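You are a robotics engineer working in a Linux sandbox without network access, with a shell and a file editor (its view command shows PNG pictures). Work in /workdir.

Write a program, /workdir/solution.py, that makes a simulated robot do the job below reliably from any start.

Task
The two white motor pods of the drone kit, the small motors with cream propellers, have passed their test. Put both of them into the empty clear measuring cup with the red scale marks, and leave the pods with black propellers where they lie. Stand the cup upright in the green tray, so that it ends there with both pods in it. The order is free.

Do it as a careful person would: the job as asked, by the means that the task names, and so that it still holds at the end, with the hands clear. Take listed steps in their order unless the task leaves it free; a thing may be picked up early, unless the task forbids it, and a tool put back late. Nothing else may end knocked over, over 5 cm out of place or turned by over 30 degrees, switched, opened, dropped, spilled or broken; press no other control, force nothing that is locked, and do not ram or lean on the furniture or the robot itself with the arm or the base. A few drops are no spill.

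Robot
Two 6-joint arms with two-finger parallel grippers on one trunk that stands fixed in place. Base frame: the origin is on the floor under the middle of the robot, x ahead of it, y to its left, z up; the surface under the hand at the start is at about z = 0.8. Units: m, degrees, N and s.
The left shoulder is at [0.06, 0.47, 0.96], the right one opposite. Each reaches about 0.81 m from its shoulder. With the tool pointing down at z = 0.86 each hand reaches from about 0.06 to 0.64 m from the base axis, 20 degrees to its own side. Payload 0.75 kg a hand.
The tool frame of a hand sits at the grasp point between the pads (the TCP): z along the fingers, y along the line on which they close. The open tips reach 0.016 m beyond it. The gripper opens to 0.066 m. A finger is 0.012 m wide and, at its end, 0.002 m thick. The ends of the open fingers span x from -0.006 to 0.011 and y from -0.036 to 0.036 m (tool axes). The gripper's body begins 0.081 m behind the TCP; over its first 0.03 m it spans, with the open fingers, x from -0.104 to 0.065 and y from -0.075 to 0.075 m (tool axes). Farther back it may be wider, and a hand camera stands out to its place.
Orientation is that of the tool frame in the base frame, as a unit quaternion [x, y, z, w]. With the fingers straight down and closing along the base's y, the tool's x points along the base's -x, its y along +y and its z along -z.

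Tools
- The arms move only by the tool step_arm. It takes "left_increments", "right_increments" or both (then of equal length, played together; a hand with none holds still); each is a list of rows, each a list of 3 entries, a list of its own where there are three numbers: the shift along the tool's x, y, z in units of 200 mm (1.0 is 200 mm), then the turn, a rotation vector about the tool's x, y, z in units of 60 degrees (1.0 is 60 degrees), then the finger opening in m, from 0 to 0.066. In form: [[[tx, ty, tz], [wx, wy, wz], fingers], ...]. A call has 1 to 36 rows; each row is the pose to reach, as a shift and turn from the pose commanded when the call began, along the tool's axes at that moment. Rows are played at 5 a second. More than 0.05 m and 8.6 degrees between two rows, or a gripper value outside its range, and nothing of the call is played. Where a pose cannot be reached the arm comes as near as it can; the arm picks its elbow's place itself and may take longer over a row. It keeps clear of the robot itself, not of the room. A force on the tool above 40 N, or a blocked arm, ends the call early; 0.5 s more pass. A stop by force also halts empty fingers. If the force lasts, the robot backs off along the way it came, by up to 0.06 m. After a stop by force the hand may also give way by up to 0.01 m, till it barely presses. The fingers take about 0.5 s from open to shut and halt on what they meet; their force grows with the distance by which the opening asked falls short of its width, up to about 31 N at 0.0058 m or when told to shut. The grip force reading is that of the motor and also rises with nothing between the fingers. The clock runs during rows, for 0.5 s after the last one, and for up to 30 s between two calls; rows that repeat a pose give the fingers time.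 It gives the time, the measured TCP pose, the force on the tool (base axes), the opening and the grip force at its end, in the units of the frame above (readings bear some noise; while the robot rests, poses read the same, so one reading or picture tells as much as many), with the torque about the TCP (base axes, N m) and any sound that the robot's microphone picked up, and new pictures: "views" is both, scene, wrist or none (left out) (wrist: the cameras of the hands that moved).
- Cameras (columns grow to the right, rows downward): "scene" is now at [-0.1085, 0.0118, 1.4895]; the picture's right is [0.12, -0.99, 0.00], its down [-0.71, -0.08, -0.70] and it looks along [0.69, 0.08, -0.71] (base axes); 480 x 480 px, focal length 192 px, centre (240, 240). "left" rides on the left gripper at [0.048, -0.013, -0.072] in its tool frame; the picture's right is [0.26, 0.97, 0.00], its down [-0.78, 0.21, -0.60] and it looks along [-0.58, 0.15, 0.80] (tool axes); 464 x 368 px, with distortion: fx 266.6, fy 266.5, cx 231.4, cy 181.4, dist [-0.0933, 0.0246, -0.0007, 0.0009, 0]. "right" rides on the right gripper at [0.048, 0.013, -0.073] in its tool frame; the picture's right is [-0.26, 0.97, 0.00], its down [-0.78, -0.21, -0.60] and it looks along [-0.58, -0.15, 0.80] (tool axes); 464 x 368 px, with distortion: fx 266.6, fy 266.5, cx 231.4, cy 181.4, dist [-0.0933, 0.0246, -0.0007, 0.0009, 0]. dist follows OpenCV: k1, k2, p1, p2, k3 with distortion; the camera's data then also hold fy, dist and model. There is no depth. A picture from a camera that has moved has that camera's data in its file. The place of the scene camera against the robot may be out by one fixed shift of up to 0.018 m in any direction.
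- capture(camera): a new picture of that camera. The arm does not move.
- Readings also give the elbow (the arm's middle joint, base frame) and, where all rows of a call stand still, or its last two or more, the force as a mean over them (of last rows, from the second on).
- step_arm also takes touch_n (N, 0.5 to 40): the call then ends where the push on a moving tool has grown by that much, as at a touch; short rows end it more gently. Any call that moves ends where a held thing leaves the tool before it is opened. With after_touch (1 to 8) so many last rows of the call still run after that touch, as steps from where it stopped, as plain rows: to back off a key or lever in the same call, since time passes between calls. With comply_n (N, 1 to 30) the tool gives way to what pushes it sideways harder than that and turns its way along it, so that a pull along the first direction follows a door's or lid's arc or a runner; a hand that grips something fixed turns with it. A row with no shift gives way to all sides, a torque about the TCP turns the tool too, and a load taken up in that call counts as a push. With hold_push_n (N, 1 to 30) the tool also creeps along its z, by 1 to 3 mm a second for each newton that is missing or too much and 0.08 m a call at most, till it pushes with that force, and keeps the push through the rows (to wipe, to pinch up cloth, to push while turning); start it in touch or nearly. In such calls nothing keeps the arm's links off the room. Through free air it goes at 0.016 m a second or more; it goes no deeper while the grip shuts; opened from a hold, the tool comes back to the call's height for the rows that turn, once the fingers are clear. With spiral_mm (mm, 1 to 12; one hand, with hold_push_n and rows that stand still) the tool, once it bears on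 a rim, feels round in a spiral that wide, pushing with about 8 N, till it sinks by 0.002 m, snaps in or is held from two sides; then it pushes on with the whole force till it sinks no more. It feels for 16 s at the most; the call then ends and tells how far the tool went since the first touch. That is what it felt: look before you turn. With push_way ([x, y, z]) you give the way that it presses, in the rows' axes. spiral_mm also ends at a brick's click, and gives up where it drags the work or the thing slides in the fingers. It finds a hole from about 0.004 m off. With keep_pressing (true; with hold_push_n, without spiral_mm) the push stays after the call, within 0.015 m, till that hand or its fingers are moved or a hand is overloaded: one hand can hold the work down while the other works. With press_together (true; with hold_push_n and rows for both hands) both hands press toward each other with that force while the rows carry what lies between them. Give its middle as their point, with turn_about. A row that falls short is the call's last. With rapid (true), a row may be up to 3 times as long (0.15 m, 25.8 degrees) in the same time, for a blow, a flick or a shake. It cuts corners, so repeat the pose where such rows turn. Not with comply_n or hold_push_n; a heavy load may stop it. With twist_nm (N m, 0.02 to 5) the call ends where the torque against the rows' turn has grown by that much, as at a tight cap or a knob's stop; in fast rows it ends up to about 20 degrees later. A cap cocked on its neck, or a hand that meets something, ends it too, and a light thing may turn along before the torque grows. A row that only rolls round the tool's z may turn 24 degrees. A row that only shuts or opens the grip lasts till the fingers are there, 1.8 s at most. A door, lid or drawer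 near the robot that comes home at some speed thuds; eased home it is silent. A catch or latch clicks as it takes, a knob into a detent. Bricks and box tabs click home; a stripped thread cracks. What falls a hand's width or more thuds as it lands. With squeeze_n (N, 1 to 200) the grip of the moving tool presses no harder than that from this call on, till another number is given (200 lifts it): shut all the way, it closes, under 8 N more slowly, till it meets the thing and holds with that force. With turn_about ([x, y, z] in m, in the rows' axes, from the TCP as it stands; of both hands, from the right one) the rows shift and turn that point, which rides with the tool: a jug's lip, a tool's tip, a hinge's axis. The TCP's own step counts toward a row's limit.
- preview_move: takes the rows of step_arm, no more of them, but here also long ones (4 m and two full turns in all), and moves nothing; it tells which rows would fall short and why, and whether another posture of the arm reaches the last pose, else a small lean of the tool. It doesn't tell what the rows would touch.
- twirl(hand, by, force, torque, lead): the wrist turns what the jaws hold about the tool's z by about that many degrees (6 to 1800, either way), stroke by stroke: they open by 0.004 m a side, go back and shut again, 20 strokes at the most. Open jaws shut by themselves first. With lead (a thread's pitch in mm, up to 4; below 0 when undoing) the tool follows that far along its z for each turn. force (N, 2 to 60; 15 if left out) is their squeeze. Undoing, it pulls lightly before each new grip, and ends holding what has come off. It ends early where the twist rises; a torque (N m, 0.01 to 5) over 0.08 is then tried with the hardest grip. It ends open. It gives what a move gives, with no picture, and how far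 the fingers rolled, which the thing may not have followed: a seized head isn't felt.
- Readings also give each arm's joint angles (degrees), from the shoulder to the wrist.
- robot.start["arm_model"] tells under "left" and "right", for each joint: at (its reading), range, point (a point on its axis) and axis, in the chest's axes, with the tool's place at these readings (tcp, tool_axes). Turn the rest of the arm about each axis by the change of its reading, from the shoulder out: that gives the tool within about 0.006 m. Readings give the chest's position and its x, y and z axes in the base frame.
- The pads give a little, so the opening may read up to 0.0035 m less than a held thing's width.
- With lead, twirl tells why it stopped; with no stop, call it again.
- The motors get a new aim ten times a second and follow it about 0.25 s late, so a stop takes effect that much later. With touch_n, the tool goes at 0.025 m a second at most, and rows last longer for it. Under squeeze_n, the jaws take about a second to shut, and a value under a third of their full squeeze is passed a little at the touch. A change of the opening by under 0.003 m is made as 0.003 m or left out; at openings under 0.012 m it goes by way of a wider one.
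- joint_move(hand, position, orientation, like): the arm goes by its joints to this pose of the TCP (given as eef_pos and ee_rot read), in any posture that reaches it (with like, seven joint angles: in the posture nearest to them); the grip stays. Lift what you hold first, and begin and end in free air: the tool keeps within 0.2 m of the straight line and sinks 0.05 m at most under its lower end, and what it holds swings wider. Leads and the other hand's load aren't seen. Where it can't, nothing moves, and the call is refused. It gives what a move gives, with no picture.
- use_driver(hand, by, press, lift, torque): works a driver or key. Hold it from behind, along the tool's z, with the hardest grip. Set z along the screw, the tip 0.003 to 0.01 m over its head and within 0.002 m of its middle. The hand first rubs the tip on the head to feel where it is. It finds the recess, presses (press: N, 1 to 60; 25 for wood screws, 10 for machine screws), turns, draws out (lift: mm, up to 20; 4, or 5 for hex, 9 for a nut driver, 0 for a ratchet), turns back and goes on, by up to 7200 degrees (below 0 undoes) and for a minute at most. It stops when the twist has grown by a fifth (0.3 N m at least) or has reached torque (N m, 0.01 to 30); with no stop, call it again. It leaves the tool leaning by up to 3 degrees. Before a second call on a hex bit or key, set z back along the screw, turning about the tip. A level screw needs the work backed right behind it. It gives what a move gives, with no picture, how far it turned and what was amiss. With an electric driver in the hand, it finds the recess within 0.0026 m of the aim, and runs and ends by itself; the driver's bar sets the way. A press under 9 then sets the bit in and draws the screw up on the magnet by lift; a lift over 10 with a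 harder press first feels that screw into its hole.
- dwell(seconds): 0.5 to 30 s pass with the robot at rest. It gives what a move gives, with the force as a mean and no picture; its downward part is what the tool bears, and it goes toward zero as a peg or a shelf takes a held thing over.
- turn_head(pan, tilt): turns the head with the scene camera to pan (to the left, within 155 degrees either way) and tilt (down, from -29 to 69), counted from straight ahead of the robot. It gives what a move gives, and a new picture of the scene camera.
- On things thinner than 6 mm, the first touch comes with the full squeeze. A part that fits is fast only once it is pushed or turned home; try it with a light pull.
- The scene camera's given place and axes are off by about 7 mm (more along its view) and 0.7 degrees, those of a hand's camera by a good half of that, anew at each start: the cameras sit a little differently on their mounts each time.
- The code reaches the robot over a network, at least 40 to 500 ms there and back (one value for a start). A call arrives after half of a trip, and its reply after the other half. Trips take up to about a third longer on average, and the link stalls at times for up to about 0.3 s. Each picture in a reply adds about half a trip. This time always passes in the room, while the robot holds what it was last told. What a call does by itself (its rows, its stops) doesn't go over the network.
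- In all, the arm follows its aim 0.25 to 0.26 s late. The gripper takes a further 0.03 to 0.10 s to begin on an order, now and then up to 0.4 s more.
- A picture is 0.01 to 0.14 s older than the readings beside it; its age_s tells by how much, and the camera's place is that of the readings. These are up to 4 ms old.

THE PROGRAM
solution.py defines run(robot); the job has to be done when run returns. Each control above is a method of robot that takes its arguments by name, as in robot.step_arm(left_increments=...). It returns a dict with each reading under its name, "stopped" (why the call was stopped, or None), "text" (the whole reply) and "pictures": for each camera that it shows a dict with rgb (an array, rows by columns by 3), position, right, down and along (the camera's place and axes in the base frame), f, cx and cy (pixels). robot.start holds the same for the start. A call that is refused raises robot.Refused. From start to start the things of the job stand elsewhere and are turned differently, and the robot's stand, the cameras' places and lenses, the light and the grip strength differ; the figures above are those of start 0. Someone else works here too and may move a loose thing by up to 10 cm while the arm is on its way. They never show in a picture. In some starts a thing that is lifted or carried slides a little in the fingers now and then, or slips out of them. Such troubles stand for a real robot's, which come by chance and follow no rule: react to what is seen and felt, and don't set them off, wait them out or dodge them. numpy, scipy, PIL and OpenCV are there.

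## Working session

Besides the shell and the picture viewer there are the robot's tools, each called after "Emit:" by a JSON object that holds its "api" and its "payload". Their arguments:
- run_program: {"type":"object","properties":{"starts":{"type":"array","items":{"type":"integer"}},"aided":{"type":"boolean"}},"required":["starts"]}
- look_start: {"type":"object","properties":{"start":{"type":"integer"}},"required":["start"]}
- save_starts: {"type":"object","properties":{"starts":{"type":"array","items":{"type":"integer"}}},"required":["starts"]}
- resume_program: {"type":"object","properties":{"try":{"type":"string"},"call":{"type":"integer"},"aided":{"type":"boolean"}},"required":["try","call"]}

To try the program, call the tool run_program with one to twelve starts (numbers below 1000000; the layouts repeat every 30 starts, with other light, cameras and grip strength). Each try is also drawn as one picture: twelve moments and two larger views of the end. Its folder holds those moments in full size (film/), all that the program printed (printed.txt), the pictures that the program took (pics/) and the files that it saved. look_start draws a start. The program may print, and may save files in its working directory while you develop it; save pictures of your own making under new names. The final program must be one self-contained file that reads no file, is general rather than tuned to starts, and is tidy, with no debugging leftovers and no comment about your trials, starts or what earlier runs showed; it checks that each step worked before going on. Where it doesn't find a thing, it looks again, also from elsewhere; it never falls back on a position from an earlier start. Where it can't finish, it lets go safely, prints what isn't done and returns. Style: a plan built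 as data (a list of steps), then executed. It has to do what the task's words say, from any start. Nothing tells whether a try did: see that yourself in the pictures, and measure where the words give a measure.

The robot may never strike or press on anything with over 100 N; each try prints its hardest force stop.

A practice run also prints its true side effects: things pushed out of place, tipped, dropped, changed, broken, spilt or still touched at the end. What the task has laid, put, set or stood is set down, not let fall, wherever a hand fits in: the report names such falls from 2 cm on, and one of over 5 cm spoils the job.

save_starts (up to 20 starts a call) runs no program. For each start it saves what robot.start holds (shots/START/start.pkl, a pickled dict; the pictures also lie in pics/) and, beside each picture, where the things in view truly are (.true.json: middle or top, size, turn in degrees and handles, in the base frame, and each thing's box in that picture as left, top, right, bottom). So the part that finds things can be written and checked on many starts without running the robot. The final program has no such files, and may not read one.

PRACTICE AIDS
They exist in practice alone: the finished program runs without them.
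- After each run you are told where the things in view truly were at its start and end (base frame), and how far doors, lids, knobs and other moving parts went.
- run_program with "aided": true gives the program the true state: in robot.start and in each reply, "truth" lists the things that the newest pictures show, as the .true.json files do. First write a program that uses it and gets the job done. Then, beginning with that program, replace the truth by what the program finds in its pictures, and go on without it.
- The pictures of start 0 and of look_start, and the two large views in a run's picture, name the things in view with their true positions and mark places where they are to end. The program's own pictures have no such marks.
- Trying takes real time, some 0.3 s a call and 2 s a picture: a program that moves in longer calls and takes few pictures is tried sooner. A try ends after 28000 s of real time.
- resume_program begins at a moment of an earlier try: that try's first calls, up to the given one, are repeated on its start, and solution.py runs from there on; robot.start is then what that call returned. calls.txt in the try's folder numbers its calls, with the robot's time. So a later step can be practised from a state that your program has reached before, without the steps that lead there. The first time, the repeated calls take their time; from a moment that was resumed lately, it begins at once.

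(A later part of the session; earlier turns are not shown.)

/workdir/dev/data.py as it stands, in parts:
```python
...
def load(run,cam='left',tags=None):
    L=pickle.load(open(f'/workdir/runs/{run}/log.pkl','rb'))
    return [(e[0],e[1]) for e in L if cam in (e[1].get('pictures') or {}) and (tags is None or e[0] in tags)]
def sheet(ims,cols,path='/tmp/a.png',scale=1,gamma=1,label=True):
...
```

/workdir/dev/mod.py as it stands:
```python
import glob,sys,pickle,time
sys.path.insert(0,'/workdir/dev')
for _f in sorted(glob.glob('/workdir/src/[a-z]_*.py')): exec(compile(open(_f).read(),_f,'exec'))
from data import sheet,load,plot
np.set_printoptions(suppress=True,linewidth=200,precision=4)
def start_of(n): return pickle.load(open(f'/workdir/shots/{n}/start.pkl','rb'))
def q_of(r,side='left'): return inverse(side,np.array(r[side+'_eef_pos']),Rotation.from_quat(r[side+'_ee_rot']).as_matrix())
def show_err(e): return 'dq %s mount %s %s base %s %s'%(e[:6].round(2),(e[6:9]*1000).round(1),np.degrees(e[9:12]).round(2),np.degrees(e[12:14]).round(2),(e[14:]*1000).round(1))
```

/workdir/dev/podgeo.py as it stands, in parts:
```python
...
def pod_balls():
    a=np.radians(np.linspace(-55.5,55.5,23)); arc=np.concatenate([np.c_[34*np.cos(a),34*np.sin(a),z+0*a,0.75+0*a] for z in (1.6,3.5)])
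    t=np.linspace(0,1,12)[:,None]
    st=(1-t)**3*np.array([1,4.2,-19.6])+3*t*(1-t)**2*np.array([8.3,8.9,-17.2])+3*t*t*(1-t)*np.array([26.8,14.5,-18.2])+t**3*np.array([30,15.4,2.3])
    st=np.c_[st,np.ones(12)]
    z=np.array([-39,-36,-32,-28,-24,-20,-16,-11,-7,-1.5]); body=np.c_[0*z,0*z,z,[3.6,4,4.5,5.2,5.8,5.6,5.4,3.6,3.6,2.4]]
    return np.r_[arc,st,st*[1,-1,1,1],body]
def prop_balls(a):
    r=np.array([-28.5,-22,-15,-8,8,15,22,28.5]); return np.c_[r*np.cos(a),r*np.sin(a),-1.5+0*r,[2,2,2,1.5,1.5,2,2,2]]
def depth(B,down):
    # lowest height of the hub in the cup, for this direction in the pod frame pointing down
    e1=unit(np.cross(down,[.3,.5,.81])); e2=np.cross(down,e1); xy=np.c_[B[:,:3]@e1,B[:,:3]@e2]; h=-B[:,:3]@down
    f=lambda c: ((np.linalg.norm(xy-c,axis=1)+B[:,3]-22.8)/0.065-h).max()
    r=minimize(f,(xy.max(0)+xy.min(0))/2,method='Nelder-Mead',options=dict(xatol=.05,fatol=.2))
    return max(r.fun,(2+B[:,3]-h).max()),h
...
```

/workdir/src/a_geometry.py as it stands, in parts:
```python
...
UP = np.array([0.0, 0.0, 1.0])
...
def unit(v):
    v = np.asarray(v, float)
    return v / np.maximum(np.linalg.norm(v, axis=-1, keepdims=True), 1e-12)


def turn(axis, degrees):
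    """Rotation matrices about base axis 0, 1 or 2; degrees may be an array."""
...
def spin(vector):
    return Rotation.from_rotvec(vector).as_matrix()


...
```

```bash
cd /workdir/dev; cut -c1-200 ../runs/010_start7/out.txt; cat > sh.py <<'E'
from mod import *
L=pickle.load(open(f'../runs/{sys.argv[1]}/log.pkl','rb'))
P=[(i+1,c,p['rgb']) for i,e in enumerate(L) for c,p in (e[1].get('pictures') or {}).items() if c!='scene']
sel=eval(sys.argv[2]) if len(sys.argv)>2 else slice(None)
P=P[sel] if isinstance(sel,slice) else [P[k] for k in sel]
cols=int(sys.argv[3]) if len(sys.argv)>3 else 4
sheet([p[2] for p in P],cols,label=[f'{p[0]} {p[1][0]}' for p in P],gamma=0.75,scale=float(sys.argv[4]) if len(sys.argv)>4 else 0.85)
E
python sh.py 010_start7 'slice(2,None)'
```

```text
[0.4234 0.2312 0.8   ] 0.5592649380366007
[0.4238 0.2303 0.8   ] 0.6385282278060913
15 pre [0.5448 0.0951 0.8386] ('err', array([-0.4, -0.4, -0.7]), 0.0) w 0.0259 0.1 F [-17.9, 22.6, 2.4] q [ 50.  60.  44. -43.  76.  98.]
17 in [0.5555 0.1019 0.8229] ('err', array([-1. , -0.7, -1.5]), 0.3) w 0.0259 0.1 F [-20.2, 21.4, 3.6] q [ 49.  62.  43. -44.  75.  97.]
18 in [0.5613 0.1042 0.8206] ('err', array([ 0.8, -0.9,  1.4]), 0.4) w 0.0259 0.1 F [-11.3, 11.7, 4.8] q [ 48.  62.  42. -44.  74.  97.]
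19 in [0.5619 0.1046 0.8176] ('err', array([-0.3, -1.5,  0.6]), 0.3) w 0.0259 0.1 F [-20.6, 22.2, 4.7] q [ 48.  63.  42. -44.  74.  97.]
23 at [0.562  0.1059 0.8178] ('err', array([-0.2, -0.2,  0.8]), 0.1) w 0.0259 0.0 F [-20.6, 22.1, 3.2] q [ 48.  63.  42. -44.  74.  97.]
    {'name': 'white clockwise motor pod', 'centre': [0.654, 0.169, 0.82], 'size': [0.041, 0.048, 0.046], 'yaw': 2.0, 'tilt': 95, 'foot_top_z': [0.79, 0.85]}
    {'name': 'measuring cup', 'centre': [0.42, 0.229, 0.84], 'size': [0.06, 0.058, 0.08], 'yaw': -3.0, 'tilt': 0, 'foot_top_z': [0.8, 0.88]}
    {'name': 'white clockwise motor pod', 'centre': [0.578, 0.102, 0.816], 'size': [0.041, 0.059, 0.046], 'yaw': -63.0, 'tilt': 64, 'foot_top_z': [0.776, 0.856]}
    {'name': 'propeller', 'centre': [0.586, 0.123, 0.821], 'axis': [0.77, 0.47, 0.43], 'now': 0.1}
    {'name': 'propeller', 'centre': [0.601, 0.184, 0.806], 'axis': [0.95, 0.32, -0.02], 'now': 1.3}
    {'name': 'propeller', 'centre': [0.649, 0.106, 0.805], 'axis': [-0.11, -0.99, -0.08], 'now': 0.0}
    {'name': 'propeller', 'centre': [0.643, 0.186, 0.805], 'axis': [-0.01, 1.0, -0.08], 'now': 0.0}
25 shut [0.5629 0.1067 0.8175]  w 0.0095 12.8 F [-12.3, 14.6, 3.9] q [ 48.  63.  42. -44.  75.  97.]
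    {'name': 'white clockwise motor pod', 'centre': [0.654, 0.169, 0.82], 'size': [0.041, 0.048, 0.046], 'yaw': 2.0, 'tilt': 95, 'foot_top_z': [0.79, 0.85]}
    {'name': 'measuring cup', 'centre': [0.42, 0.229, 0.84], 'size': [0.06, 0.058, 0.08], 'yaw': -3.0, 'tilt': 0, 'foot_top_z': [0.8, 0.88]}
    {'name': 'white clockwise motor pod', 'centre': [0.578, 0.102, 0.817], 'size': [0.041, 0.059, 0.046], 'yaw': -64.0, 'tilt': 65, 'foot_top_z': [0.776, 0.857]}
    {'name': 'propeller', 'centre': [0.586, 0.123, 0.82], 'axis': [0.77, 0.48, 0.42], 'now': 5.1}
    {'name': 'propeller', 'centre': [0.649, 0.106, 0.805], 'axis': [-0.11, -0.99, -0.08], 'now': 0.0}
    {'name': 'propeller', 'centre': [0.643, 0.186, 0.805], 'axis': [-0.01, 1.0, -0.08], 'now': 0.0}
held [-0.02678, -0.00029, 0.02093] [1.14636, -0.88905, -1.52838]
28 up [0.5434 0.107  0.9178]  w 0.0088 11.6 F [-2.3, 4.3, -7.7] q [ 50.  52.  44. -42.  82.  92.]
    {'name': 'white clockwise motor pod', 'centre': [0.654, 0.169, 0.82], 'size': [0.041, 0.048, 0.046], 'yaw': 2.0, 'tilt': 95, 'foot_top_z': [0.79, 0.85]}
    {'name': 'measuring cup', 'centre': [0.42, 0.229, 0.84], 'size': [0.06, 0.058, 0.08], 'yaw': -3.0, 'tilt': 0, 'foot_top_z': [0.8, 0.88]}
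    {'name': 'white clockwise motor pod', 'centre': [0.562, 0.104, 0.918], 'size': [0.041, 0.059, 0.046], 'yaw': -62.0, 'tilt': 68, 'foot_top_z': [0.879, 0.958]}
    {'name': 'propeller', 'centre': [0.57, 0.126, 0.921], 'axis': [0.78, 0.5, 0.38], 'now': 5.4}
    {'name': 'propeller', 'centre': [0.601, 0.184, 0.806], 'axis': [0.95, 0.32, -0.02], 'now': 1.3}
    {'name': 'propeller', 'centre': [0.649, 0.106, 0.805], 'axis': [-0.11, -0.99, -0.08], 'now': 0.0}
    {'name': 'propeller', 'centre': [0.643, 0.186, 0.805], 'axis': [-0.01, 1.0, -0.08], 'now': 0.0}
SHORT 31 d as far as the arm can: row 9 (row 9: the arm would meet the other arm; short by 0.006 m and 3.0 degrees)
right joints allow a turn about the tool's z of: [0.0, -50.0]
chest position: [-0.0, -0.0001, 0.9599]
chest axes: [[1.0, 0.0, 0.0], [0.0, 1.0, 0.0], [0.0, 0.0, 1.0]]
head pan, tilt: [3.4, 56.3]
SHORT 32 approached as far as the arm can: row 6 (row 6: the arm is stretched; short by 0.008 m and 4.0 degrees)
right joints allow a turn about the tool's z of: [120.0, -230.0]
chest position: [-0.0, -0.0001, 0.9599]
chest axes: [[1.0, 0.0, 0.0], [0.0, 1.0, 0.0], [0.0, 0.0, 1.0]]
head pan, tilt: [3.4, 56.3]
resume here 32
[0.4202 0.2394 0.9496] [ 0.4275  0.7009 -0.571 ] 260.0 [ 53.5552  27.9628  88.5214 -49.4277  93.0806  -3.1747]
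37 over [0.419  0.2401 0.9489] ('err', array([-1.2,  0.8, -0.7]), 0.3) w 0.0081 21.2 F [-3.5, 4.6, 1.0] q [ 54.  28.  89. -49.  93.  -3.]
    {'name': 'white clockwise motor pod', 'centre': [0.654, 0.169, 0.82], 'size': [0.041, 0.048, 0.046], 'yaw': 2.0, 'tilt': 95, 'foot_top_z': [0.79, 0.85]}
    {'name': 'measuring cup', 'centre': [0.42, 0.229, 0.84], 'size': [0.06, 0.058, 0.08], 'yaw': -3.0, 'tilt': 0, 'foot_top_z': [0.8, 0.88]}
    {'name': 'white clockwise motor pod', 'centre': [0.417, 0.239, 0.924], 'size': [0.041, 0.059, 0.046], 'yaw': -170.0, 'tilt': 134, 'foot_top_z': [0.884, 0.964]}
    {'name': 'propeller', 'centre': [0.439, 0.234, 0.919], 'axis': [0.59, -0.4, -0.7], 'now': 5.4}
41 low [0.4206 0.2391 0.9242] ('err', array([ 0.4, -0.3, -0.4]), 0.3) w 0.0077 20.3 F [0.6, -3.5, 6.1] q [ 54.  30.  90. -50.  91.  -0.]
    {'name': 'white clockwise motor pod', 'centre': [0.654, 0.169, 0.82], 'size': [0.041, 0.048, 0.046], 'yaw': 2.0, 'tilt': 95, 'foot_top_z': [0.79, 0.85]}
    {'name': 'measuring cup', 'centre': [0.42, 0.233, 0.841], 'size': [0.06, 0.058, 0.08], 'yaw': -10.0, 'tilt': 3, 'foot_top_z': [0.799, 0.884]}
    {'name': 'white clockwise motor pod', 'centre': [0.418, 0.239, 0.898], 'size': [0.041, 0.059, 0.046], 'yaw': -177.0, 'tilt': 137, 'foot_top_z': [0.859, 0.937]}
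    {'name': 'propeller', 'centre': [0.44, 0.234, 0.893], 'axis': [0.58, -0.37, -0.73], 'now': 5.4}
45 low [0.4201 0.2397 0.9039] ('err', array([-0.1,  0.4, -0.6]), 0.2) w 0.0077 19.9 F [-0.8, 2.7, -7.5] q [ 54.  32.  91. -50.  89.   2.]
    {'name': 'white clockwise motor pod', 'centre': [0.654, 0.169, 0.82], 'size': [0.041, 0.048, 0.046], 'yaw': 2.0, 'tilt': 95, 'foot_top_z': [0.79, 0.85]}
    {'name': 'measuring cup', 'centre': [0.42, 0.23, 0.842], 'size': [0.06, 0.058, 0.08], 'yaw': -17.0, 'tilt': 6, 'foot_top_z': [0.799, 0.886]}
    {'name': 'white clockwise motor pod', 'centre': [0.418, 0.237, 0.88], 'size': [0.041, 0.059, 0.046], 'yaw': -176.0, 'tilt': 131, 'foot_top_z': [0.839, 0.921]}
    {'name': 'propeller', 'centre': [0.439, 0.229, 0.876], 'axis': [0.53, -0.54, -0.65], 'now': 68.6}
    {'name': 'propeller', 'centre': [0.601, 0.184, 0.806], 'axis': [0.95, 0.32, -0.02], 'now': 1.3}
50 low [0.424  0.2402 0.8936] ('err', array([3.8, 0.9, 4.1]), 0.6) w 0.0077 20.2 F [-4.9, 11.0, 12.7] q [ 53.  34.  91. -50.  88.   3.]
    {'name': 'white clockwise motor pod', 'centre': [0.654, 0.169, 0.82], 'size': [0.041, 0.048, 0.046], 'yaw': 2.0, 'tilt': 95, 'foot_top_z': [0.79, 0.85]}
    {'name': 'measuring cup', 'centre': [0.422, 0.228, 0.841], 'size': [0.06, 0.058, 0.08], 'yaw': -22.0, 'tilt': 4, 'foot_top_z': [0.799, 0.884]}
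    {'name': 'white clockwise motor pod', 'centre': [0.42, 0.237, 0.869], 'size': [0.041, 0.059, 0.046], 'yaw': -179.0, 'tilt': 128, 'foot_top_z': [0.828, 0.911]}
    {'name': 'propeller', 'centre': [0.441, 0.227, 0.867], 'axis': [0.47, -0.64, -0.61], 'now': 88.6}
    {'name': 'propeller', 'centre': [0.601, 0.184, 0.806], 'axis': [0.95, 0.32, -0.02], 'now': 1.3}
    {'name': 'white clockwise motor pod', 'centre': [0.654, 0.169, 0.82], 'size': [0.041, 0.048, 0.046], 'yaw': 2.0, 'tilt': 95, 'foot_top_z': [0.79, 0.85]}
    {'name': 'measuring cup', 'centre': [0.423, 0.229, 0.84], 'size': [0.06, 0.058, 0.08], 'yaw': -22.0, 'tilt': 0, 'foot_top_z': [0.8, 0.88]}
    {'name': 'white clockwise motor pod', 'centre': [0.418, 0.241, 0.867], 'size': [0.041, 0.059, 0.046], 'yaw': -172.0, 'tilt': 130, 'foot_top_z': [0.824, 0.909]}
    {'name': 'propeller', 'centre': [0.438, 0.232, 0.861], 'axis': [0.41, -0.65, -0.64], 'now': 95.2}
    {'name': 'propeller', 'centre': [0.601, 0.184, 0.806], 'axis': [0.95, 0.32, -0.02], 'now': 1.3}
SHORT 58 0.1
right_joint angles: [58.8, 50.0, 0.0, 13.6, 19.6, 113.7, 55.5]
right_elbow: [0.199, -0.2407, 1.1067]
left joints allow a turn about the tool's z of: [170.0, -170.0]
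chest position: [-0.0, -0.0001, 0.9599]
chest axes: [[1.0, 0.0, 0.0], [0.0, 1.0, 0.0], [0.0, 0.0, 1.0]]
head pan, tilt: [3.4, 56.3]
STOPPED 61 stopped in row 3 (left hand): the force on the tool passed its limit at 47 N (the readings are from after the stop); the commanded pose is now the measured one
    {'name': 'white clockwise motor pod', 'centre': [0.654, 0.169, 0.82], 'size': [0.041, 0.048, 0.046], 'yaw': 2.0, 'tilt': 95, 'foot_top_z': [0.79, 0.85]}
    {'name': 'measuring cup', 'centre': [0.419, 0.233, 0.84], 'size': [0.06, 0.058, 0.08], 'yaw': -28.0, 'tilt': 0, 'foot_top_z': [0.8, 0.88]}
    {'name': 'white clockwise motor pod', 'centre': [0.414, 0.247, 0.867], 'size': [0.041, 0.059, 0.046], 'yaw': 179.0, 'tilt': 132, 'foot_top_z': [0.825, 0.909]}
    {'name': 'propeller', 'centre': [0.433, 0.235, 0.861], 'axis': [0.35, -0.66, -0.67], 'now': 88.4}
    {'name': 'propeller', 'centre': [0.601, 0.184, 0.806], 'axis': [0.95, 0.32, -0.02], 'now': 1.3}
```

View /tmp/a.png

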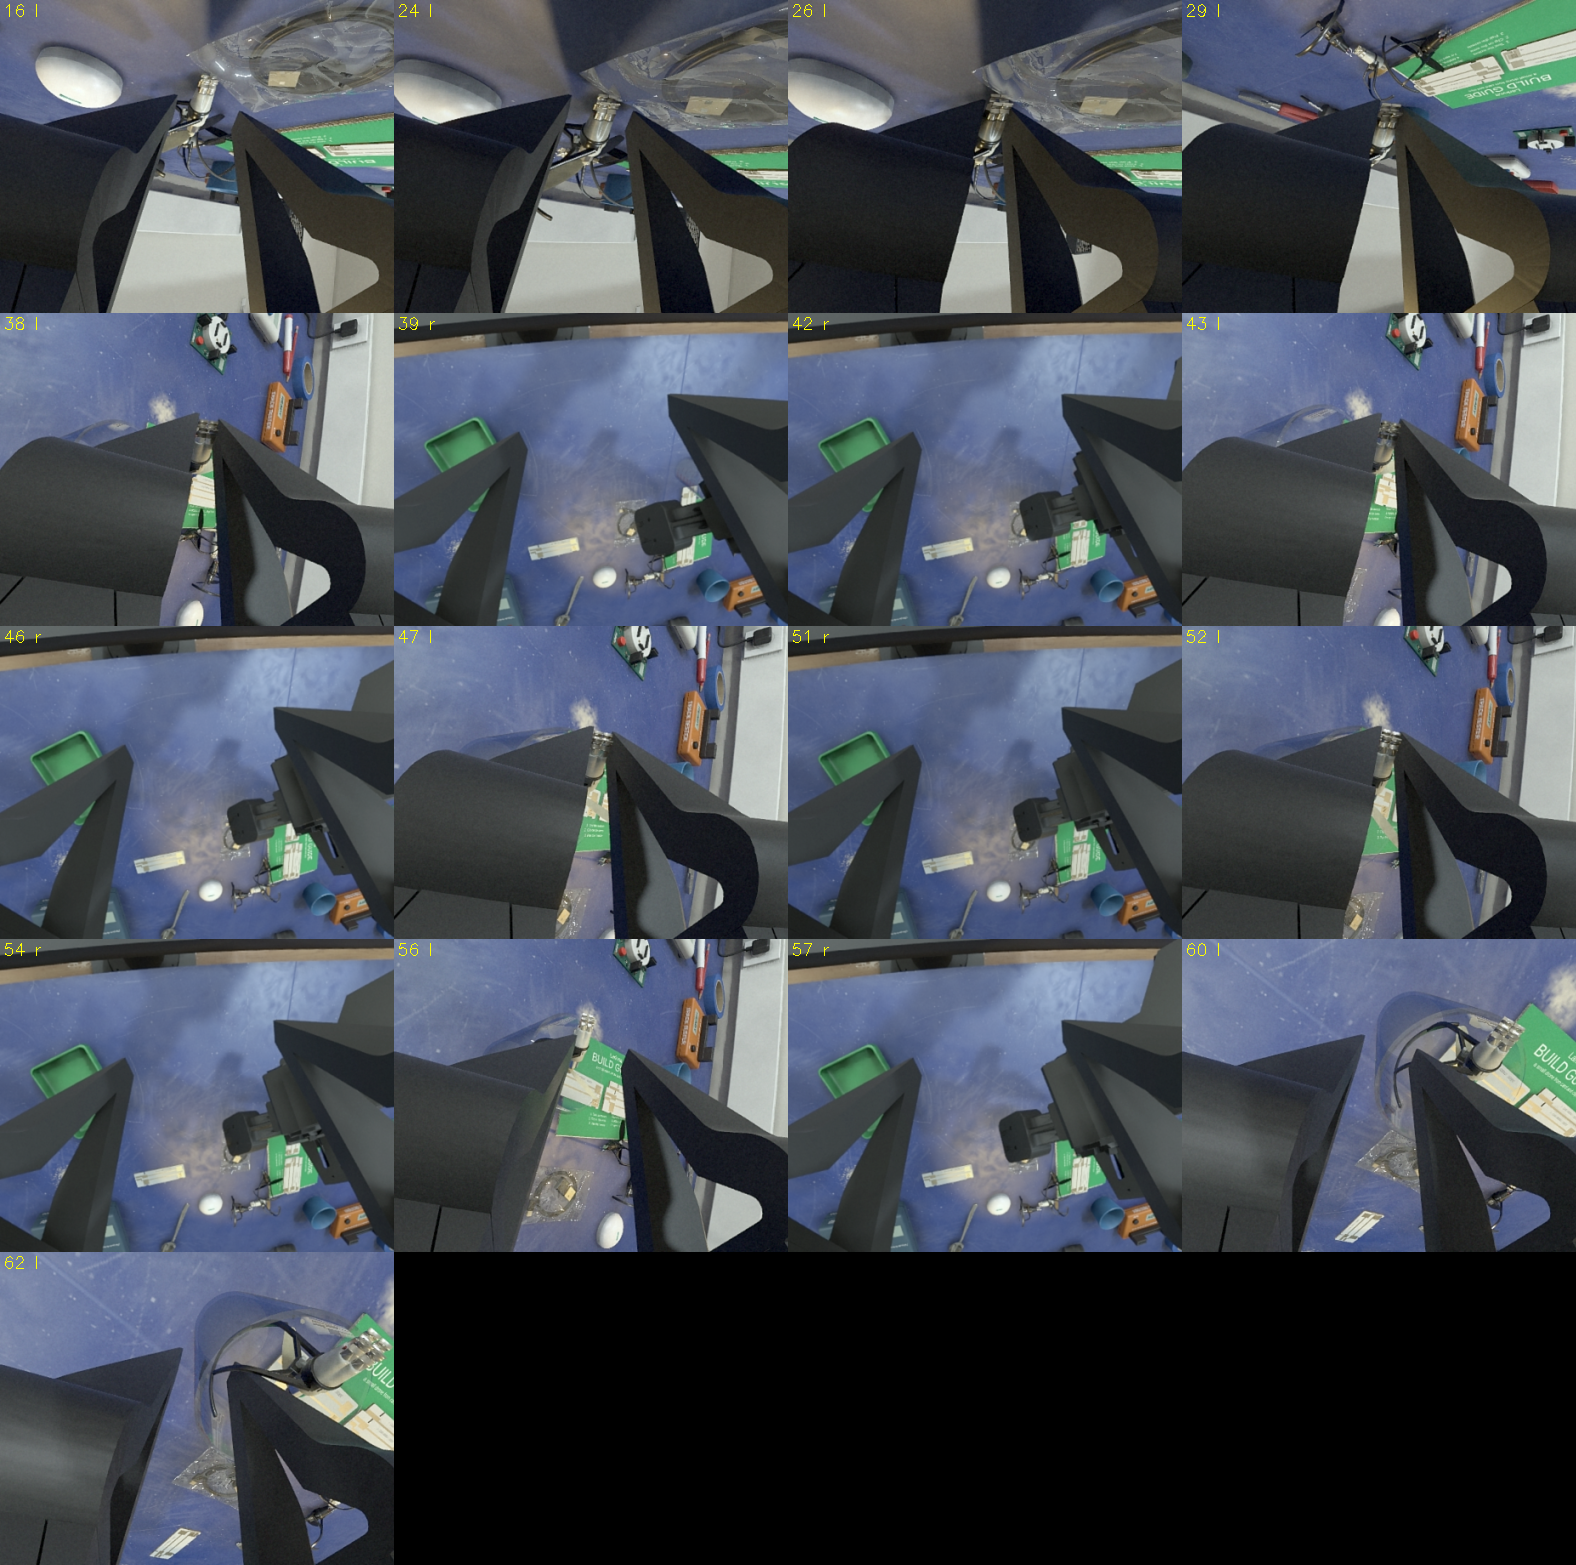

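```bash
cd /workdir/dev; cat > tr.py <<'E'
from podgeo import *
def pod_from_truth(pod,prop):
    z=unit(prop['axis']); a=np.radians(pod['yaw']); h=np.array([np.cos(a),np.sin(a),0])
    x=unit(h-UP*(h@z)/z[2]) if abs(z[2])>0.25 else None
    d=np.array(pod['centre'])-prop['centre']; x2=unit(d-z*(d@z))
    return np.array(prop['centre']),z,x,x2,d@z,np.linalg.norm(d-z*(d@z))
if __name__=='__main__':
  L=pickle.load(open(f'../runs/010_start7/log.pkl','rb'))
  for i in (23,42,46,51,55,59,61):
    T=L[i][1]['truth']; pod=[t for t in T if 'white' in t['name'] and t['size'][1]>0.055][0]; cup=[t for t in T if t['name']=='measuring cup'][0]
    prop=min([t for t in T if t['name']=='propeller'],key=lambda t:np.linalg.norm(np.array(t['centre'])-pod['centre']))
    p,z,x,x2,dz,dr=pod_from_truth(pod,prop); print(i+1,p,z,x,x2,round(dz,4),round(dr,4),prop['now'],cup['tilt'])
    R=np.stack([x,np.cross(z,x),z],1); B=pod_balls(); c=np.array(cup['centre'])-[0,0,.04]
    def clear(B):
        P=B[:,:3]@R.T+(p-c)*1000; return 22.8+.065*P[:,2]-np.hypot(P[:,0],P[:,1])-B[:,3],P[:,2]
    if i>50:
        cl,h=clear(B); print('  arc',cl[:23:2].round(1),h[:23:11].round(0),'\n  arc',cl[23:46:2].round(1),'\n  body',cl[-10:].round(1),h[-10:].round(0))
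        for a0 in (60,75,90,105,120):
            cl,h=clear(prop_balls(np.radians(a0+prop['now']))); print('  prop',a0,cl[[0,-1]].round(1),h[[0,-1]].round(0))
E
python tr.py; python sh.py 010_start7 '[-2,-1]' 2 1.7
```

```text
24 [0.586 0.123 0.821] [0.7705 0.4703 0.4303] [ 0.4482 -0.8797  0.1589] [ 0.4265 -0.882   0.2004] -0.0182 0.0141 0.1 0
43 [0.44  0.234 0.893] [ 0.5782 -0.3689 -0.7277] [-0.7924 -0.0415 -0.6086] [-0.8061 -0.1204 -0.5794] -0.0182 0.0142 5.4 3
47 [0.439 0.229 0.876] [ 0.5313 -0.5414 -0.6516] [-0.796  -0.0557 -0.6028] [-0.8184 -0.1291 -0.56  ] -0.0181 0.0139 68.6 6
52 [0.441 0.227 0.867] [ 0.4694 -0.6392 -0.6092] [-0.7991 -0.0139 -0.6011] [-0.8265 -0.0752 -0.5579] -0.0175 0.0155 88.6 4
  arc [ 1.8  3.6  5.8  8.5 11.8 15.4 18.7 19.3 15.9 10.9  5.6  0.2] [68. 45. 39.] 
  arc [ 0.8  2.7  5.   8.  11.4 15.3 19.3 20.8 16.9 11.6  6.   0.5] 
  body [1.1 2.4 4.  5.1 5.9 7.1 7.6 8.8 7.7 6.5] [90. 88. 85. 83. 81. 78. 76. 73. 70. 67.]
  prop 60 [ 11.1 -19.3] [60. 74.]
  prop 75 [ 15.  -17.7] [55. 79.]
  prop 90 [ 19.2 -15.1] [50. 84.]
  prop 105 [ 18.9 -11.8] [47. 87.]
  prop 120 [13.  -8.1] [45. 89.]
56 [0.438 0.232 0.861] [ 0.41   -0.6499 -0.6399] [-0.8882 -0.1248 -0.4422] [-0.9024 -0.1871 -0.3881] -0.0179 0.014 95.2 0
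  arc [ 3.9  4.4  5.1  6.2  7.7  9.4 11.  12.1 12.  10.2  7.1  3.2] [69. 45. 34.] 
  arc [ 2.9  3.5  4.5  5.9  7.6  9.6 11.7 13.2 13.3 11.6  8.3  4.2] 
  body [-3.6 -2.1 -0.3  1.2  2.7  4.6  6.2  9.   9.2  9.5] [86. 84. 81. 79. 76. 74. 71. 68. 65. 62.]
  prop 60 [ 10.8 -17.9] [58. 66.]
  prop 75 [ 12.2 -16.4] [53. 71.]
  prop 90 [ 13.3 -13.7] [48. 76.]
  prop 105 [ 12.8 -10.1] [44. 80.]
  prop 120 [ 9.8 -6. ] [41. 83.]
60 [0.438 0.235 0.862] [ 0.4905 -0.6407 -0.5907] [-0.8221 -0.1155 -0.5575] [-0.8208 -0.1121 -0.5601] -0.018 0.0136 89.5 1
  arc [ 3.7  4.5  5.8  7.6  9.8 12.3 14.5 15.4 14.  10.6  6.2  1.4] [67. 42. 34.] 
  arc [ 2.7  3.8  5.2  7.3  9.7 12.6 15.3 16.8 15.4 11.7  7.   2. ] 
  body [-3.4 -1.9  0.1  1.6  3.1  5.   6.5  9.   8.9  8.7] [85. 83. 81. 79. 76. 74. 71. 68. 66. 63.]
  prop 60 [ 11.1 -18.2] [58. 68.]
  prop 75 [ 13.4 -16.5] [52. 74.]
  prop 90 [ 15.6 -13.6] [47. 79.]
  prop 105 [15.4 -9.8] [43. 82.]
  prop 120 [11.7 -5.5] [41. 85.]
62 [0.433 0.235 0.861] [ 0.3488 -0.6577 -0.6677] [-0.88    0.0154 -0.4748] [-0.8915 -0.0131 -0.4528] -0.0185 0.0141 88.4 0
  arc [ 3.5  4.   4.8  5.9  7.3  8.8 10.  10.5  9.8  7.8  4.7  1. ] [67. 44. 35.] 
  arc [ 2.6  3.3  4.4  5.7  7.4  9.3 10.9 11.7 11.2  9.1  5.8  1.9] 
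  body [-2.8 -1.4  0.4  1.9  3.4  5.3  7.   9.9 10.2 10.6] [87. 85. 82. 80. 77. 74. 72. 68. 66. 62.]
  prop 60 [  9.7 -17. ] [59. 65.]
  prop 75 [ 10.8 -15.7] [54. 70.]
  prop 90 [ 11.8 -13.3] [49. 75.]
  prop 105 [11.6 -9.9] [45. 79.]
  prop 120 [ 9.3 -6. ] [42. 82.]
```

View /tmp/a.png

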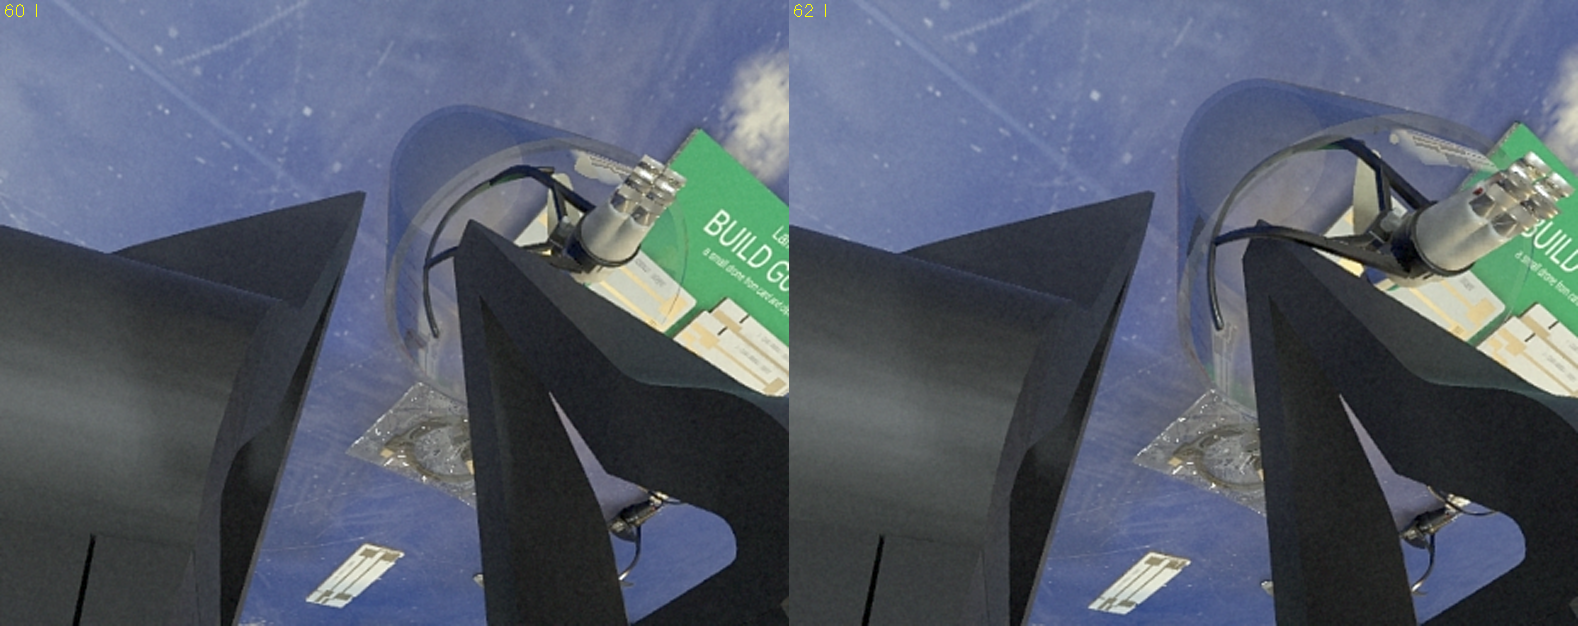

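```bash
cd /workdir/dev; cat > sim.py <<'E'
import mujoco
from podgeo import *
def xml(mu=0.6,rg=1.3,wall=0.5,propl=30.0,n=20):
    f=lambda v:' '.join('%.5f'%x for x in np.ravel(v))
    cap=lambda a,b,r,m:f'<geom type="capsule" fromto="{f(np.r_[a,b]/1000)}" size="{r/1000}" mass="{m}"/>'
    a=np.radians(np.linspace(-55,55,9)); arc=np.c_[34*np.cos(a),34*np.sin(a),2.6+0*a]
    t=np.linspace(0,1,5)[:,None]
    st=(1-t)**3*np.array([1,4.2,-19.6])+3*t*(1-t)**2*np.array([8.3,8.9,-17.2])+3*t*t*(1-t)*np.array([26.8,14.5,-18.2])+t**3*np.array([30,15.4,2.3])
    g=''.join(cap(p,q,rg,5e-5) for c in (arc,st,st*[1,-1,1]) for p,q in zip(c,c[1:]))
    g+=cap([0,0,-17],[0,0,-26],5.5,0.0022)+cap([0,0,-26],[0,0,-38],4.1,0.0007)+cap([0,0,-7],[0,0,-14],3.5,0.0012)
    pod=lambda k:f'<body name="p{k}" pos="{.2+.1*k} 0 .05"><freejoint/>{g}<body pos="0 0 -.0015"><joint type="hinge" axis="0 0 1" damping="2e-7" frictionloss="2e-6" armature="1e-8"/><geom type="box" size="{propl/1000} .003 .001" mass="0.0003"/><geom type="sphere" size=".0023" mass="5e-5"/></body></body>'
    w=''
    for i in range(n):
        A=360*i/n; r=(22.8+2.6-wall+1.0)/1000; R=turn(2,A)@turn(1,3.72); q=Rotation.from_matrix(R).as_quat()
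        w+=f'<geom type="box" pos="{f(turn(2,A)@[r,0,.04])}" quat="{f(q[[3,0,1,2]])}" size=".001 {0.029*np.tan(np.pi/n):.5f} .04" mass="0.0008"/>'
    return f'''<mujoco><option timestep="0.001" cone="elliptic" impratio="3" integrator="implicitfast"/><default><geom friction="{mu} 0.005 0.0001" solref="0.004 1" solimp="0.95 0.99 0.001"/></default>
<worldbody><geom type="plane" size="1 1 .1"/><body name="cup" pos="0 0 0.0001"><freejoint/><geom type="cylinder" size=".0236 .0012" pos="0 0 .0012" mass="0.004"/>{w}</body>{pod(0)}{pod(1)}</worldbody></mujoco>'''
class Sim:
    def __init__(s,**kw): s.m=mujoco.MjModel.from_xml_string(xml(**kw)); s.d=mujoco.MjData(s.m)
    def reset(s): mujoco.mj_resetData(s.m,s.d)
    def put(s,k,p,R,a):
        o=7+8*k; s.d.qpos[o:o+3]=p; s.d.qpos[o+3:o+7]=Rotation.from_matrix(R).as_quat()[[3,0,1,2]]; s.d.qpos[o+7]=a; s.d.qvel[6+7*k:13+7*k]=0
    def get(s,k):
        o=7+8*k; return s.d.qpos[o:o+3].copy(),Rotation.from_quat(s.d.qpos[o+3:o+7][[1,2,3,0]]).as_matrix(),s.d.qpos[o+7]
    def touching(s,k):
        mujoco.mj_kinematics(s.m,s.d); mujoco.mj_collision(s.m,s.d); b=s.m.geom_bodyid[s.d.contact.geom]
        return np.isin(b,(2+2*k,3+2*k)).any()
    def lower(s,k,p,R,a):
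        """from high up, come straight down till the first touch"""
        for z in np.arange(0.15,0.0,-0.001):
            s.put(k,[p[0],p[1],z],R,a)
            if s.touching(k): return z+0.001
    def run(s,t=0.6): mujoco.mj_step(s.m,s.d,int(t/0.001))
    def centre(s,k):
        p,R,_=s.get(k); return (p+R@[.014,0,-.0185]-s.d.qpos[:3])*1000
def down_axes(pol,az):
    d=np.array([np.sin(np.radians(pol))*np.cos(np.radians(az)),np.sin(np.radians(pol))*np.sin(np.radians(az)),-np.cos(np.radians(pol))])
    return spin(unit(np.cross(d,-UP)+1e-12)*np.radians(pol))
def centred(R,lift=0):
    B=pod_balls()/1000; P=B[:,:3]@R.T
    return -minimize(lambda c:(np.linalg.norm(P[:,:2]-c,axis=1)+B[:,3]-0.065*P[:,2]).max(),[0,0],method='Nelder-Mead',options=dict(xatol=1e-5,fatol=1e-6,initial_simplex=[[0,0],[.01,0],[0,.01]])).x
if __name__=='__main__':
    S=Sim(); rng=np.random.default_rng(0); t=time.time()
    print('lean from clip-down (rows), azimuth of low side from guard (cols): median/max centre height after release with hub at 92')
    for pol in (0,15,25,35,45,55):
        out=[]
        for az in (0,20,40,60,90,135,180):
            R0=down_axes(pol,az); c=centred(R0); H=[]
            for n in range(10):
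                S.reset(); R=spin(rng.normal(0,.04,3))@R0; p=c+rng.normal(0,.001,2); a=rng.uniform(0,np.pi)
                z=max(S.lower(0,p,R,a)+0.001,0.092); S.put(0,[*p,z],R,a); S.run(0.5); H.append(S.centre(0)[2])
            out.append('%2d/%2d/%2d'%(min(H),np.median(H),max(H)))
        print(pol,' '.join(out),round(time.time()-t))
E
python sim.py
```

```text
lean from clip-down (rows), azimuth of low side from guard (cols): median/max centre height after release with hub at 92
0 59/62/63 61/62/63 60/62/63 57/62/64 59/62/63 60/62/64 61/62/63 1
15 57/61/63 59/62/64 56/61/64 57/60/63 60/62/63 59/60/61 58/61/63 2
25 58/62/64 57/61/63 56/61/62 57/59/63 59/62/64 57/60/63 60/61/63 3
35 57/82/84 57/61/84 57/61/84 60/61/63 56/59/62 58/58/63 60/63/69 4
45 61/82/83 61/83/84 57/61/84 23/61/81 16/62/68 56/58/63 61/63/64 5
55 61/82/83 61/83/84 57/79/84 56/83/84 21/60/81 57/60/63 60/63/67 6
```

```bash
cd /workdir/dev; cat > sim2.py <<'E'
from sim import *
S=Sim(); rng=np.random.default_rng(0); t=time.time()
def first(pol=15,az=120,top=0.088):
    R0=down_axes(pol,az); c=centred(R0)
    S.reset(); R=spin(rng.normal(0,.04,3))@R0; p=c+rng.normal(0,.001,2); a=rng.uniform(0,np.pi)
    z=max(S.lower(0,p,R,a)+0.001,top); S.put(0,[*p,z],R,a); S.run(0.6); return S.d.qpos.copy()
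for n in range(12):
    first(); p,R,a=S.get(0); print(((p-S.d.qpos[:3])*1000).round(0),'lean',round(np.degrees(np.arccos(R[2,2]))),'low az',round(np.degrees(np.arctan2(-R[2,1],-R[2,0]))),'prop',round(np.degrees(a)%180),S.centre(0).round(0))
print('second pod: rows yaw relative to first, cols hub offset along its guard direction; median/90% of higher centre, fallen')
for pol,az in ((0,0),(20,120),(35,120)):
  print(pol,az)
  for yaw in range(0,360,30):
    out=[]
    for off in (-14,-8,0,8):
        H=[]
        for n in range(10):
            first(); _,R1,_=S.get(0); y=np.degrees(np.arctan2(R1[1,0],R1[0,0]))+yaw
            R=spin(rng.normal(0,.04,3))@turn(2,y)@down_axes(pol,az); p=(turn(2,y)@[off/1000,0,0])[:2]+rng.normal(0,.001,2)+S.d.qpos[:2]+R[:2,2]*.02; a=rng.uniform(0,np.pi)
            z=S.lower(1,p,R,a)+0.002; S.put(1,[*p,z],R,a); S.run(0.6); c=[S.centre(k) for k in (0,1)]
            H.append(999 if max(np.hypot(*x[:2]) for x in c)>30 else max(x[2] for x in c))
        out.append('%3d/%3d/%3d'%(min(H),np.median(H),np.sort(H)[-2]))
    print('  ',yaw,'  '.join(out),round(time.time()-t))
E
python sim2.py
```

```text
[-17.   2.  82.] lean 6 low az 15 prop 8 [-5.  2. 62.]
[-19.   3.  82.] lean 5 low az 37 prop 18 [-6.  5. 62.]
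[-19.  -5.  83.] lean 1 low az 0 prop 90 [-5. -5. 64.]
[-16.  -4.  83.] lean 1 low az 22 prop 111 [-3. -3. 64.]
[-19.  -3.  83.] lean 1 low az 18 prop 107 [-5. -1. 64.]
[-15.  -5.  81.] lean 8 low az 19 prop 25 [-4. -4. 61.]
[-12.  -4.  79.] lean 15 low az 52 prop 44 [-1. -6. 59.]
[-18.  -0.  83.] lean 4 low az 10 prop 102 [-6.  2. 63.]
[-19.   1.  82.] lean 5 low az 33 prop 9 [-7.  5. 62.]
[-17.  -2.  82.] lean 11 low az 69 prop 16 [-4. -5. 63.]
[-18.  -1.  83.] lean 5 low az 10 prop 107 [-6.  2. 63.]
[-18.   2.  82.] lean 5 low az 14 prop 177 [-6.  5. 62.]
second pod: rows yaw relative to first, cols hub offset along its guard direction; median/90% of higher centre, fallen
0 0
   0  72/ 79/ 84   72/ 75/ 80   72/999/999   71/ 75/ 84 2
   30  69/ 75/ 80   73/ 78/999   72/ 75/999   69/ 78/999 4
   60  68/ 74/ 78   70/ 78/ 83   71/ 78/999   70/ 77/999 6
   90  69/ 75/ 78   71/ 73/ 75   67/999/999   66/ 76/999 8
   120  65/ 74/ 76   65/ 73/ 82   69/ 79/999   72/ 78/999 10
   150  65/ 79/ 84   69/ 74/ 84   70/999/999   71/540/999 13
   180  68/ 73/ 84   69/ 74/ 76   70/ 74/999   69/999/999 15
   210  69/ 73/ 81   70/ 73/ 83   68/ 74/999   64/ 76/999 17
   240  70/ 76/ 82   68/ 77/999   65/ 74/999   69/ 76/999 19
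   270  70/ 73/ 78   72/ 75/ 83   69/ 73/999   71/ 74/ 76 21
   300  68/ 72/ 78   70/ 76/ 78   71/ 73/999   67/ 73/999 23
   330  68/ 81/999   71/ 80/999   71/ 73/ 75   70/ 74/ 81 25
20 120
   0  67/ 86/ 92   71/ 75/ 89   67/ 76/ 84   71/ 75/ 92 28
   30  63/ 72/ 76   69/ 82/999   69/ 73/ 81   67/ 75/ 87 30
   60  64/ 72/ 88   70/ 78/999   70/ 73/ 82   66/ 72/ 75 32
   90  70/ 81/ 87   68/ 73/ 93   66/ 76/999   70/ 75/ 90 34
   120  65/ 72/ 87   66/ 72/ 74   72/ 74/ 76   72/ 80/ 91 36
   150  68/ 73/ 83   69/ 74/ 85   71/ 83/ 90   72/ 75/ 84 38
   180  66/ 72/ 74   69/ 80/ 89   70/ 79/ 89   76/ 83/ 90 41
   210  71/ 73/ 88   71/ 82/999   69/ 82/ 90   66/ 74/ 88 43
   240  71/ 76/ 86   69/ 77/ 91   69/ 80/999   73/ 75/ 81 45
   270  70/ 79/ 80   72/ 82/999   66/ 71/ 91   67/ 75/ 78 47
   300  72/ 86/999   67/543/999   67/ 75/ 87   67/ 73/ 79 49
   330  74/545/999   67/ 75/ 90   69/ 76/ 86   72/ 87/ 91 51
35 120
   0  65/ 90/ 91   70/ 81/ 90   72/ 89/ 91   77/ 89/ 92 53
   30  68/ 77/ 86   70/ 72/ 85   70/ 75/ 89   70/ 85/ 90 56
   60  72/ 79/ 84   66/ 72/ 89   70/ 74/ 80   72/ 75/ 84 58
   90  70/ 80/ 86   67/ 74/ 81   69/ 75/ 81   71/ 89/ 90 60
   120  72/ 86/ 88   72/ 82/ 91   69/ 79/ 90   73/ 78/ 91 62
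   150  70/ 84/ 89   70/ 74/ 87   73/ 87/ 89   67/ 83/ 89 65
   180  72/ 85/ 89   71/ 88/ 88   67/ 86/ 89   71/ 90/ 90 67
   210  67/ 87/ 90   69/ 79/ 87   69/ 84/ 87   71/ 89/ 90 69
   240  67/ 79/ 87   71/ 85/999   71/ 89/ 91   70/ 79/ 92 72
   270  70/ 78/999   72/ 84/ 90   65/ 81/ 89   70/ 83/ 87 74
   300  72/ 87/ 91   70/ 85/ 90   71/ 74/ 91   69/ 85/ 91 76
   330  84/ 90/ 91   71/ 89/ 89   71/ 85/ 89   71/ 89/ 91 79
```

```bash
cd /workdir/dev; grep -h -i "side effects\|black" ../runs/005_start7/printed.txt | head -3; cat > sim3.py <<'E'
from sim import *
S=Sim(mu=0.3); rng=np.random.default_rng(int(sys.argv[1])); t=time.time(); out=[]
def shake(n,amp):
    for i in range(n):
        S.m.opt.gravity[:]=[0,0,-9.81]+rng.normal(0,amp,3); S.run(0.03)
    S.m.opt.gravity[:]=[0,0,-9.81]; S.run(0.2)
S.m.body_mass[1]=2; S.m.body_inertia[1]=0.01; S.m.geom_size[S.m.body_geomadr[1],0]=0.0236
while time.time()-t<240:
    S.reset(); ok=True
    for k in (0,1):
        R=Rotation.random(random_state=rng).as_matrix() if (k==0 or rng.random()<.3) else turn(2,rng.uniform(0,360))@down_axes(rng.uniform(0,30),rng.uniform(0,360))
        p=centred(R)+rng.normal(0,.002 if k==0 else .005,2)+S.d.qpos[:2]; a=rng.uniform(0,np.pi)
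        z=S.lower(k,p,R,a)+0.001; S.put(k,[*p,z],R,a); S.run(0.3); shake(10,1.2)
        c=S.centre(k)
        if np.hypot(*c[:2])>26 or c[2]>(70 if k==0 else 80): ok=False; break
        if k==0: one=S.d.qpos.copy()
    if ok and np.hypot(*S.centre(0)[:2])<26: out.append((S.centre(0)[2],S.centre(1)[2],S.d.qpos.copy(),one))
pickle.dump(out,open(f'/tmp/pack{sys.argv[1]}.pkl','wb'))
E
(python sim3.py 1 & python sim3.py 2; wait); cat > sim4.py <<'E'
from sim import *
S=Sim(); O=sum([pickle.load(open(f'/tmp/pack{k}.pkl','rb')) for k in (1,2)],[]); print(len(O))
O.sort(key=lambda o:max(o[:2]))
def desc(k):
    p,R,a=S.get(k); return 'hub %s lean %3d lowaz %4d prop %3d'%(((p-S.d.qpos[:3])*1000).round(0),np.degrees(np.arccos(R[2,2])),np.degrees(np.arctan2(-R[2,1],-R[2,0])),np.degrees(a)%180)
for o in O[:28]:
    S.d.qpos[:]=o[2]; y=[np.degrees(np.arctan2(S.get(k)[1][1,0],S.get(k)[1][0,0])) for k in (0,1)]
    print('%3d %3d'%o[:2],desc(0),'|',desc(1),'yaw %3d'%((y[1]-y[0])%360))
print(np.histogram([max(o[:2]) for o in O],np.arange(56,84,2)))
E
python sim4.py
```

```text
2132
 58  61 hub [ 5. -8. 71.] lean  30 lowaz  121 prop 104 | hub [-16.   3.  81.] lean   6 lowaz   15 prop 164 yaw 232
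 60  61 hub [-3. -9. 70.] lean  33 lowaz -135 prop  67 | hub [17.  1. 81.] lean   6 lowaz   -8 prop   2 yaw 102
 61  61 hub [ 9. -1. 69.] lean  36 lowaz -151 prop  57 | hub [-12.  12.  81.] lean   6 lowaz   -3 prop  11 yaw 120
 61  61 hub [-1. 17. 59.] lean 127 lowaz   40 prop  54 | hub [18.  1. 81.] lean   5 lowaz  -22 prop 127 yaw 258
 61  61 hub [-14.   6.  58.] lean 129 lowaz   41 prop  53 | hub [13. -0. 74.] lean  28 lowaz  124 prop  99 yaw 176
 61  61 hub [15.  3. 58.] lean 128 lowaz  -40 prop 126 | hub [-5. 17. 81.] lean   5 lowaz   24 prop  53 yaw  98
 61  61 hub [ 11. -11.  58.] lean 129 lowaz   41 prop  53 | hub [-13. -12.  81.] lean   5 lowaz   24 prop  51 yaw 272
 61  61 hub [-14.  -4.  58.] lean 130 lowaz   40 prop  54 | hub [-7. 17. 81.] lean   5 lowaz   25 prop  55 yaw 279
 61  61 hub [ 4. 16. 58.] lean 127 lowaz   40 prop  53 | hub [18. -3. 81.] lean   5 lowaz  -25 prop 128 yaw 264
 61  61 hub [14.  7. 58.] lean 128 lowaz   40 prop  53 | hub [  8. -16.  81.] lean   5 lowaz  -26 prop 127 yaw 262
 61  61 hub [ -0. -14.  58.] lean 130 lowaz   40 prop  54 | hub [-18.   1.  81.] lean   5 lowaz   27 prop  54 yaw 274
 61  61 hub [-13.   6.  58.] lean 130 lowaz  -41 prop 126 | hub [ -2. -18.  82.] lean   5 lowaz  -21 prop 145 yaw  93
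 61  61 hub [11. 11. 58.] lean 129 lowaz   41 prop  53 | hub [ 11. -15.  81.] lean   5 lowaz  -29 prop 122 yaw 263
 61  61 hub [-3. 15. 58.] lean 129 lowaz   41 prop  53 | hub [18.  1. 82.] lean   5 lowaz   27 prop  45 yaw 267
 61  61 hub [-13.  -7.  58.] lean 130 lowaz   42 prop  54 | hub [-10.  15.  81.] lean   5 lowaz   29 prop  51 yaw 276
 61  61 hub [-6. 13. 58.] lean 130 lowaz   42 prop  52 | hub [17.  6. 82.] lean   5 lowaz   22 prop  34 yaw 273
 61  61 hub [  4. -14.  58.] lean 130 lowaz  -41 prop 126 | hub [16.  9. 81.] lean   5 lowaz   32 prop  57 yaw  99
 61  61 hub [-13.  -5.  58.] lean 130 lowaz   40 prop  51 | hub [-0. 18. 82.] lean   5 lowaz   23 prop  39 yaw 267
 61  62 hub [ -2. -15.  58.] lean 129 lowaz  -41 prop 126 | hub [18. -1. 81.] lean   5 lowaz   31 prop  55 yaw  94
 61  62 hub [-1. 17. 58.] lean 127 lowaz   40 prop  53 | hub [18.  4. 82.] lean   5 lowaz  -25 prop 150 yaw 269
 62  61 hub [14.  2. 58.] lean 131 lowaz  -42 prop 126 | hub [-6. 17. 82.] lean   5 lowaz  -21 prop 143 yaw  86
 61  62 hub [  0. -14.  58.] lean 130 lowaz  -41 prop 125 | hub [ 4. 12. 75.] lean  28 lowaz -122 prop  83 yaw 180
 61  62 hub [-16.  -0.  59.] lean 128 lowaz   40 prop  53 | hub [-0. 18. 81.] lean   4 lowaz  -31 prop 127 yaw 262
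 61  62 hub [ 12. -10.  58.] lean 129 lowaz  -41 prop 126 | hub [ 9. 16. 82.] lean   5 lowaz  -30 prop 132 yaw  95
 61  62 hub [ -7. -14.  58.] lean 129 lowaz  -41 prop 126 | hub [18. -3. 81.] lean   4 lowaz  -31 prop 130 yaw  97
 61  62 hub [13.  8. 58.] lean 129 lowaz   40 prop  53 | hub [  9. -16.  82.] lean   5 lowaz  -32 prop 124 yaw 268
 61  62 hub [  6. -15.  58.] lean 128 lowaz  -40 prop 126 | hub [16.  8. 82.] lean   5 lowaz  -30 prop 142 yaw  89
 61  62 hub [11. 12. 58.] lean 128 lowaz  -40 prop 126 | hub [-12.  14.  82.] lean   5 lowaz   27 prop  30 yaw  87
(array([  0,   0,  18, 189, 503, 297, 270, 253, 206, 127, 143, 126,   0]), array([56, 58, 60, 62, 64, 66, 68, 70, 72, 74, 76, 78, 80, 82]))
```

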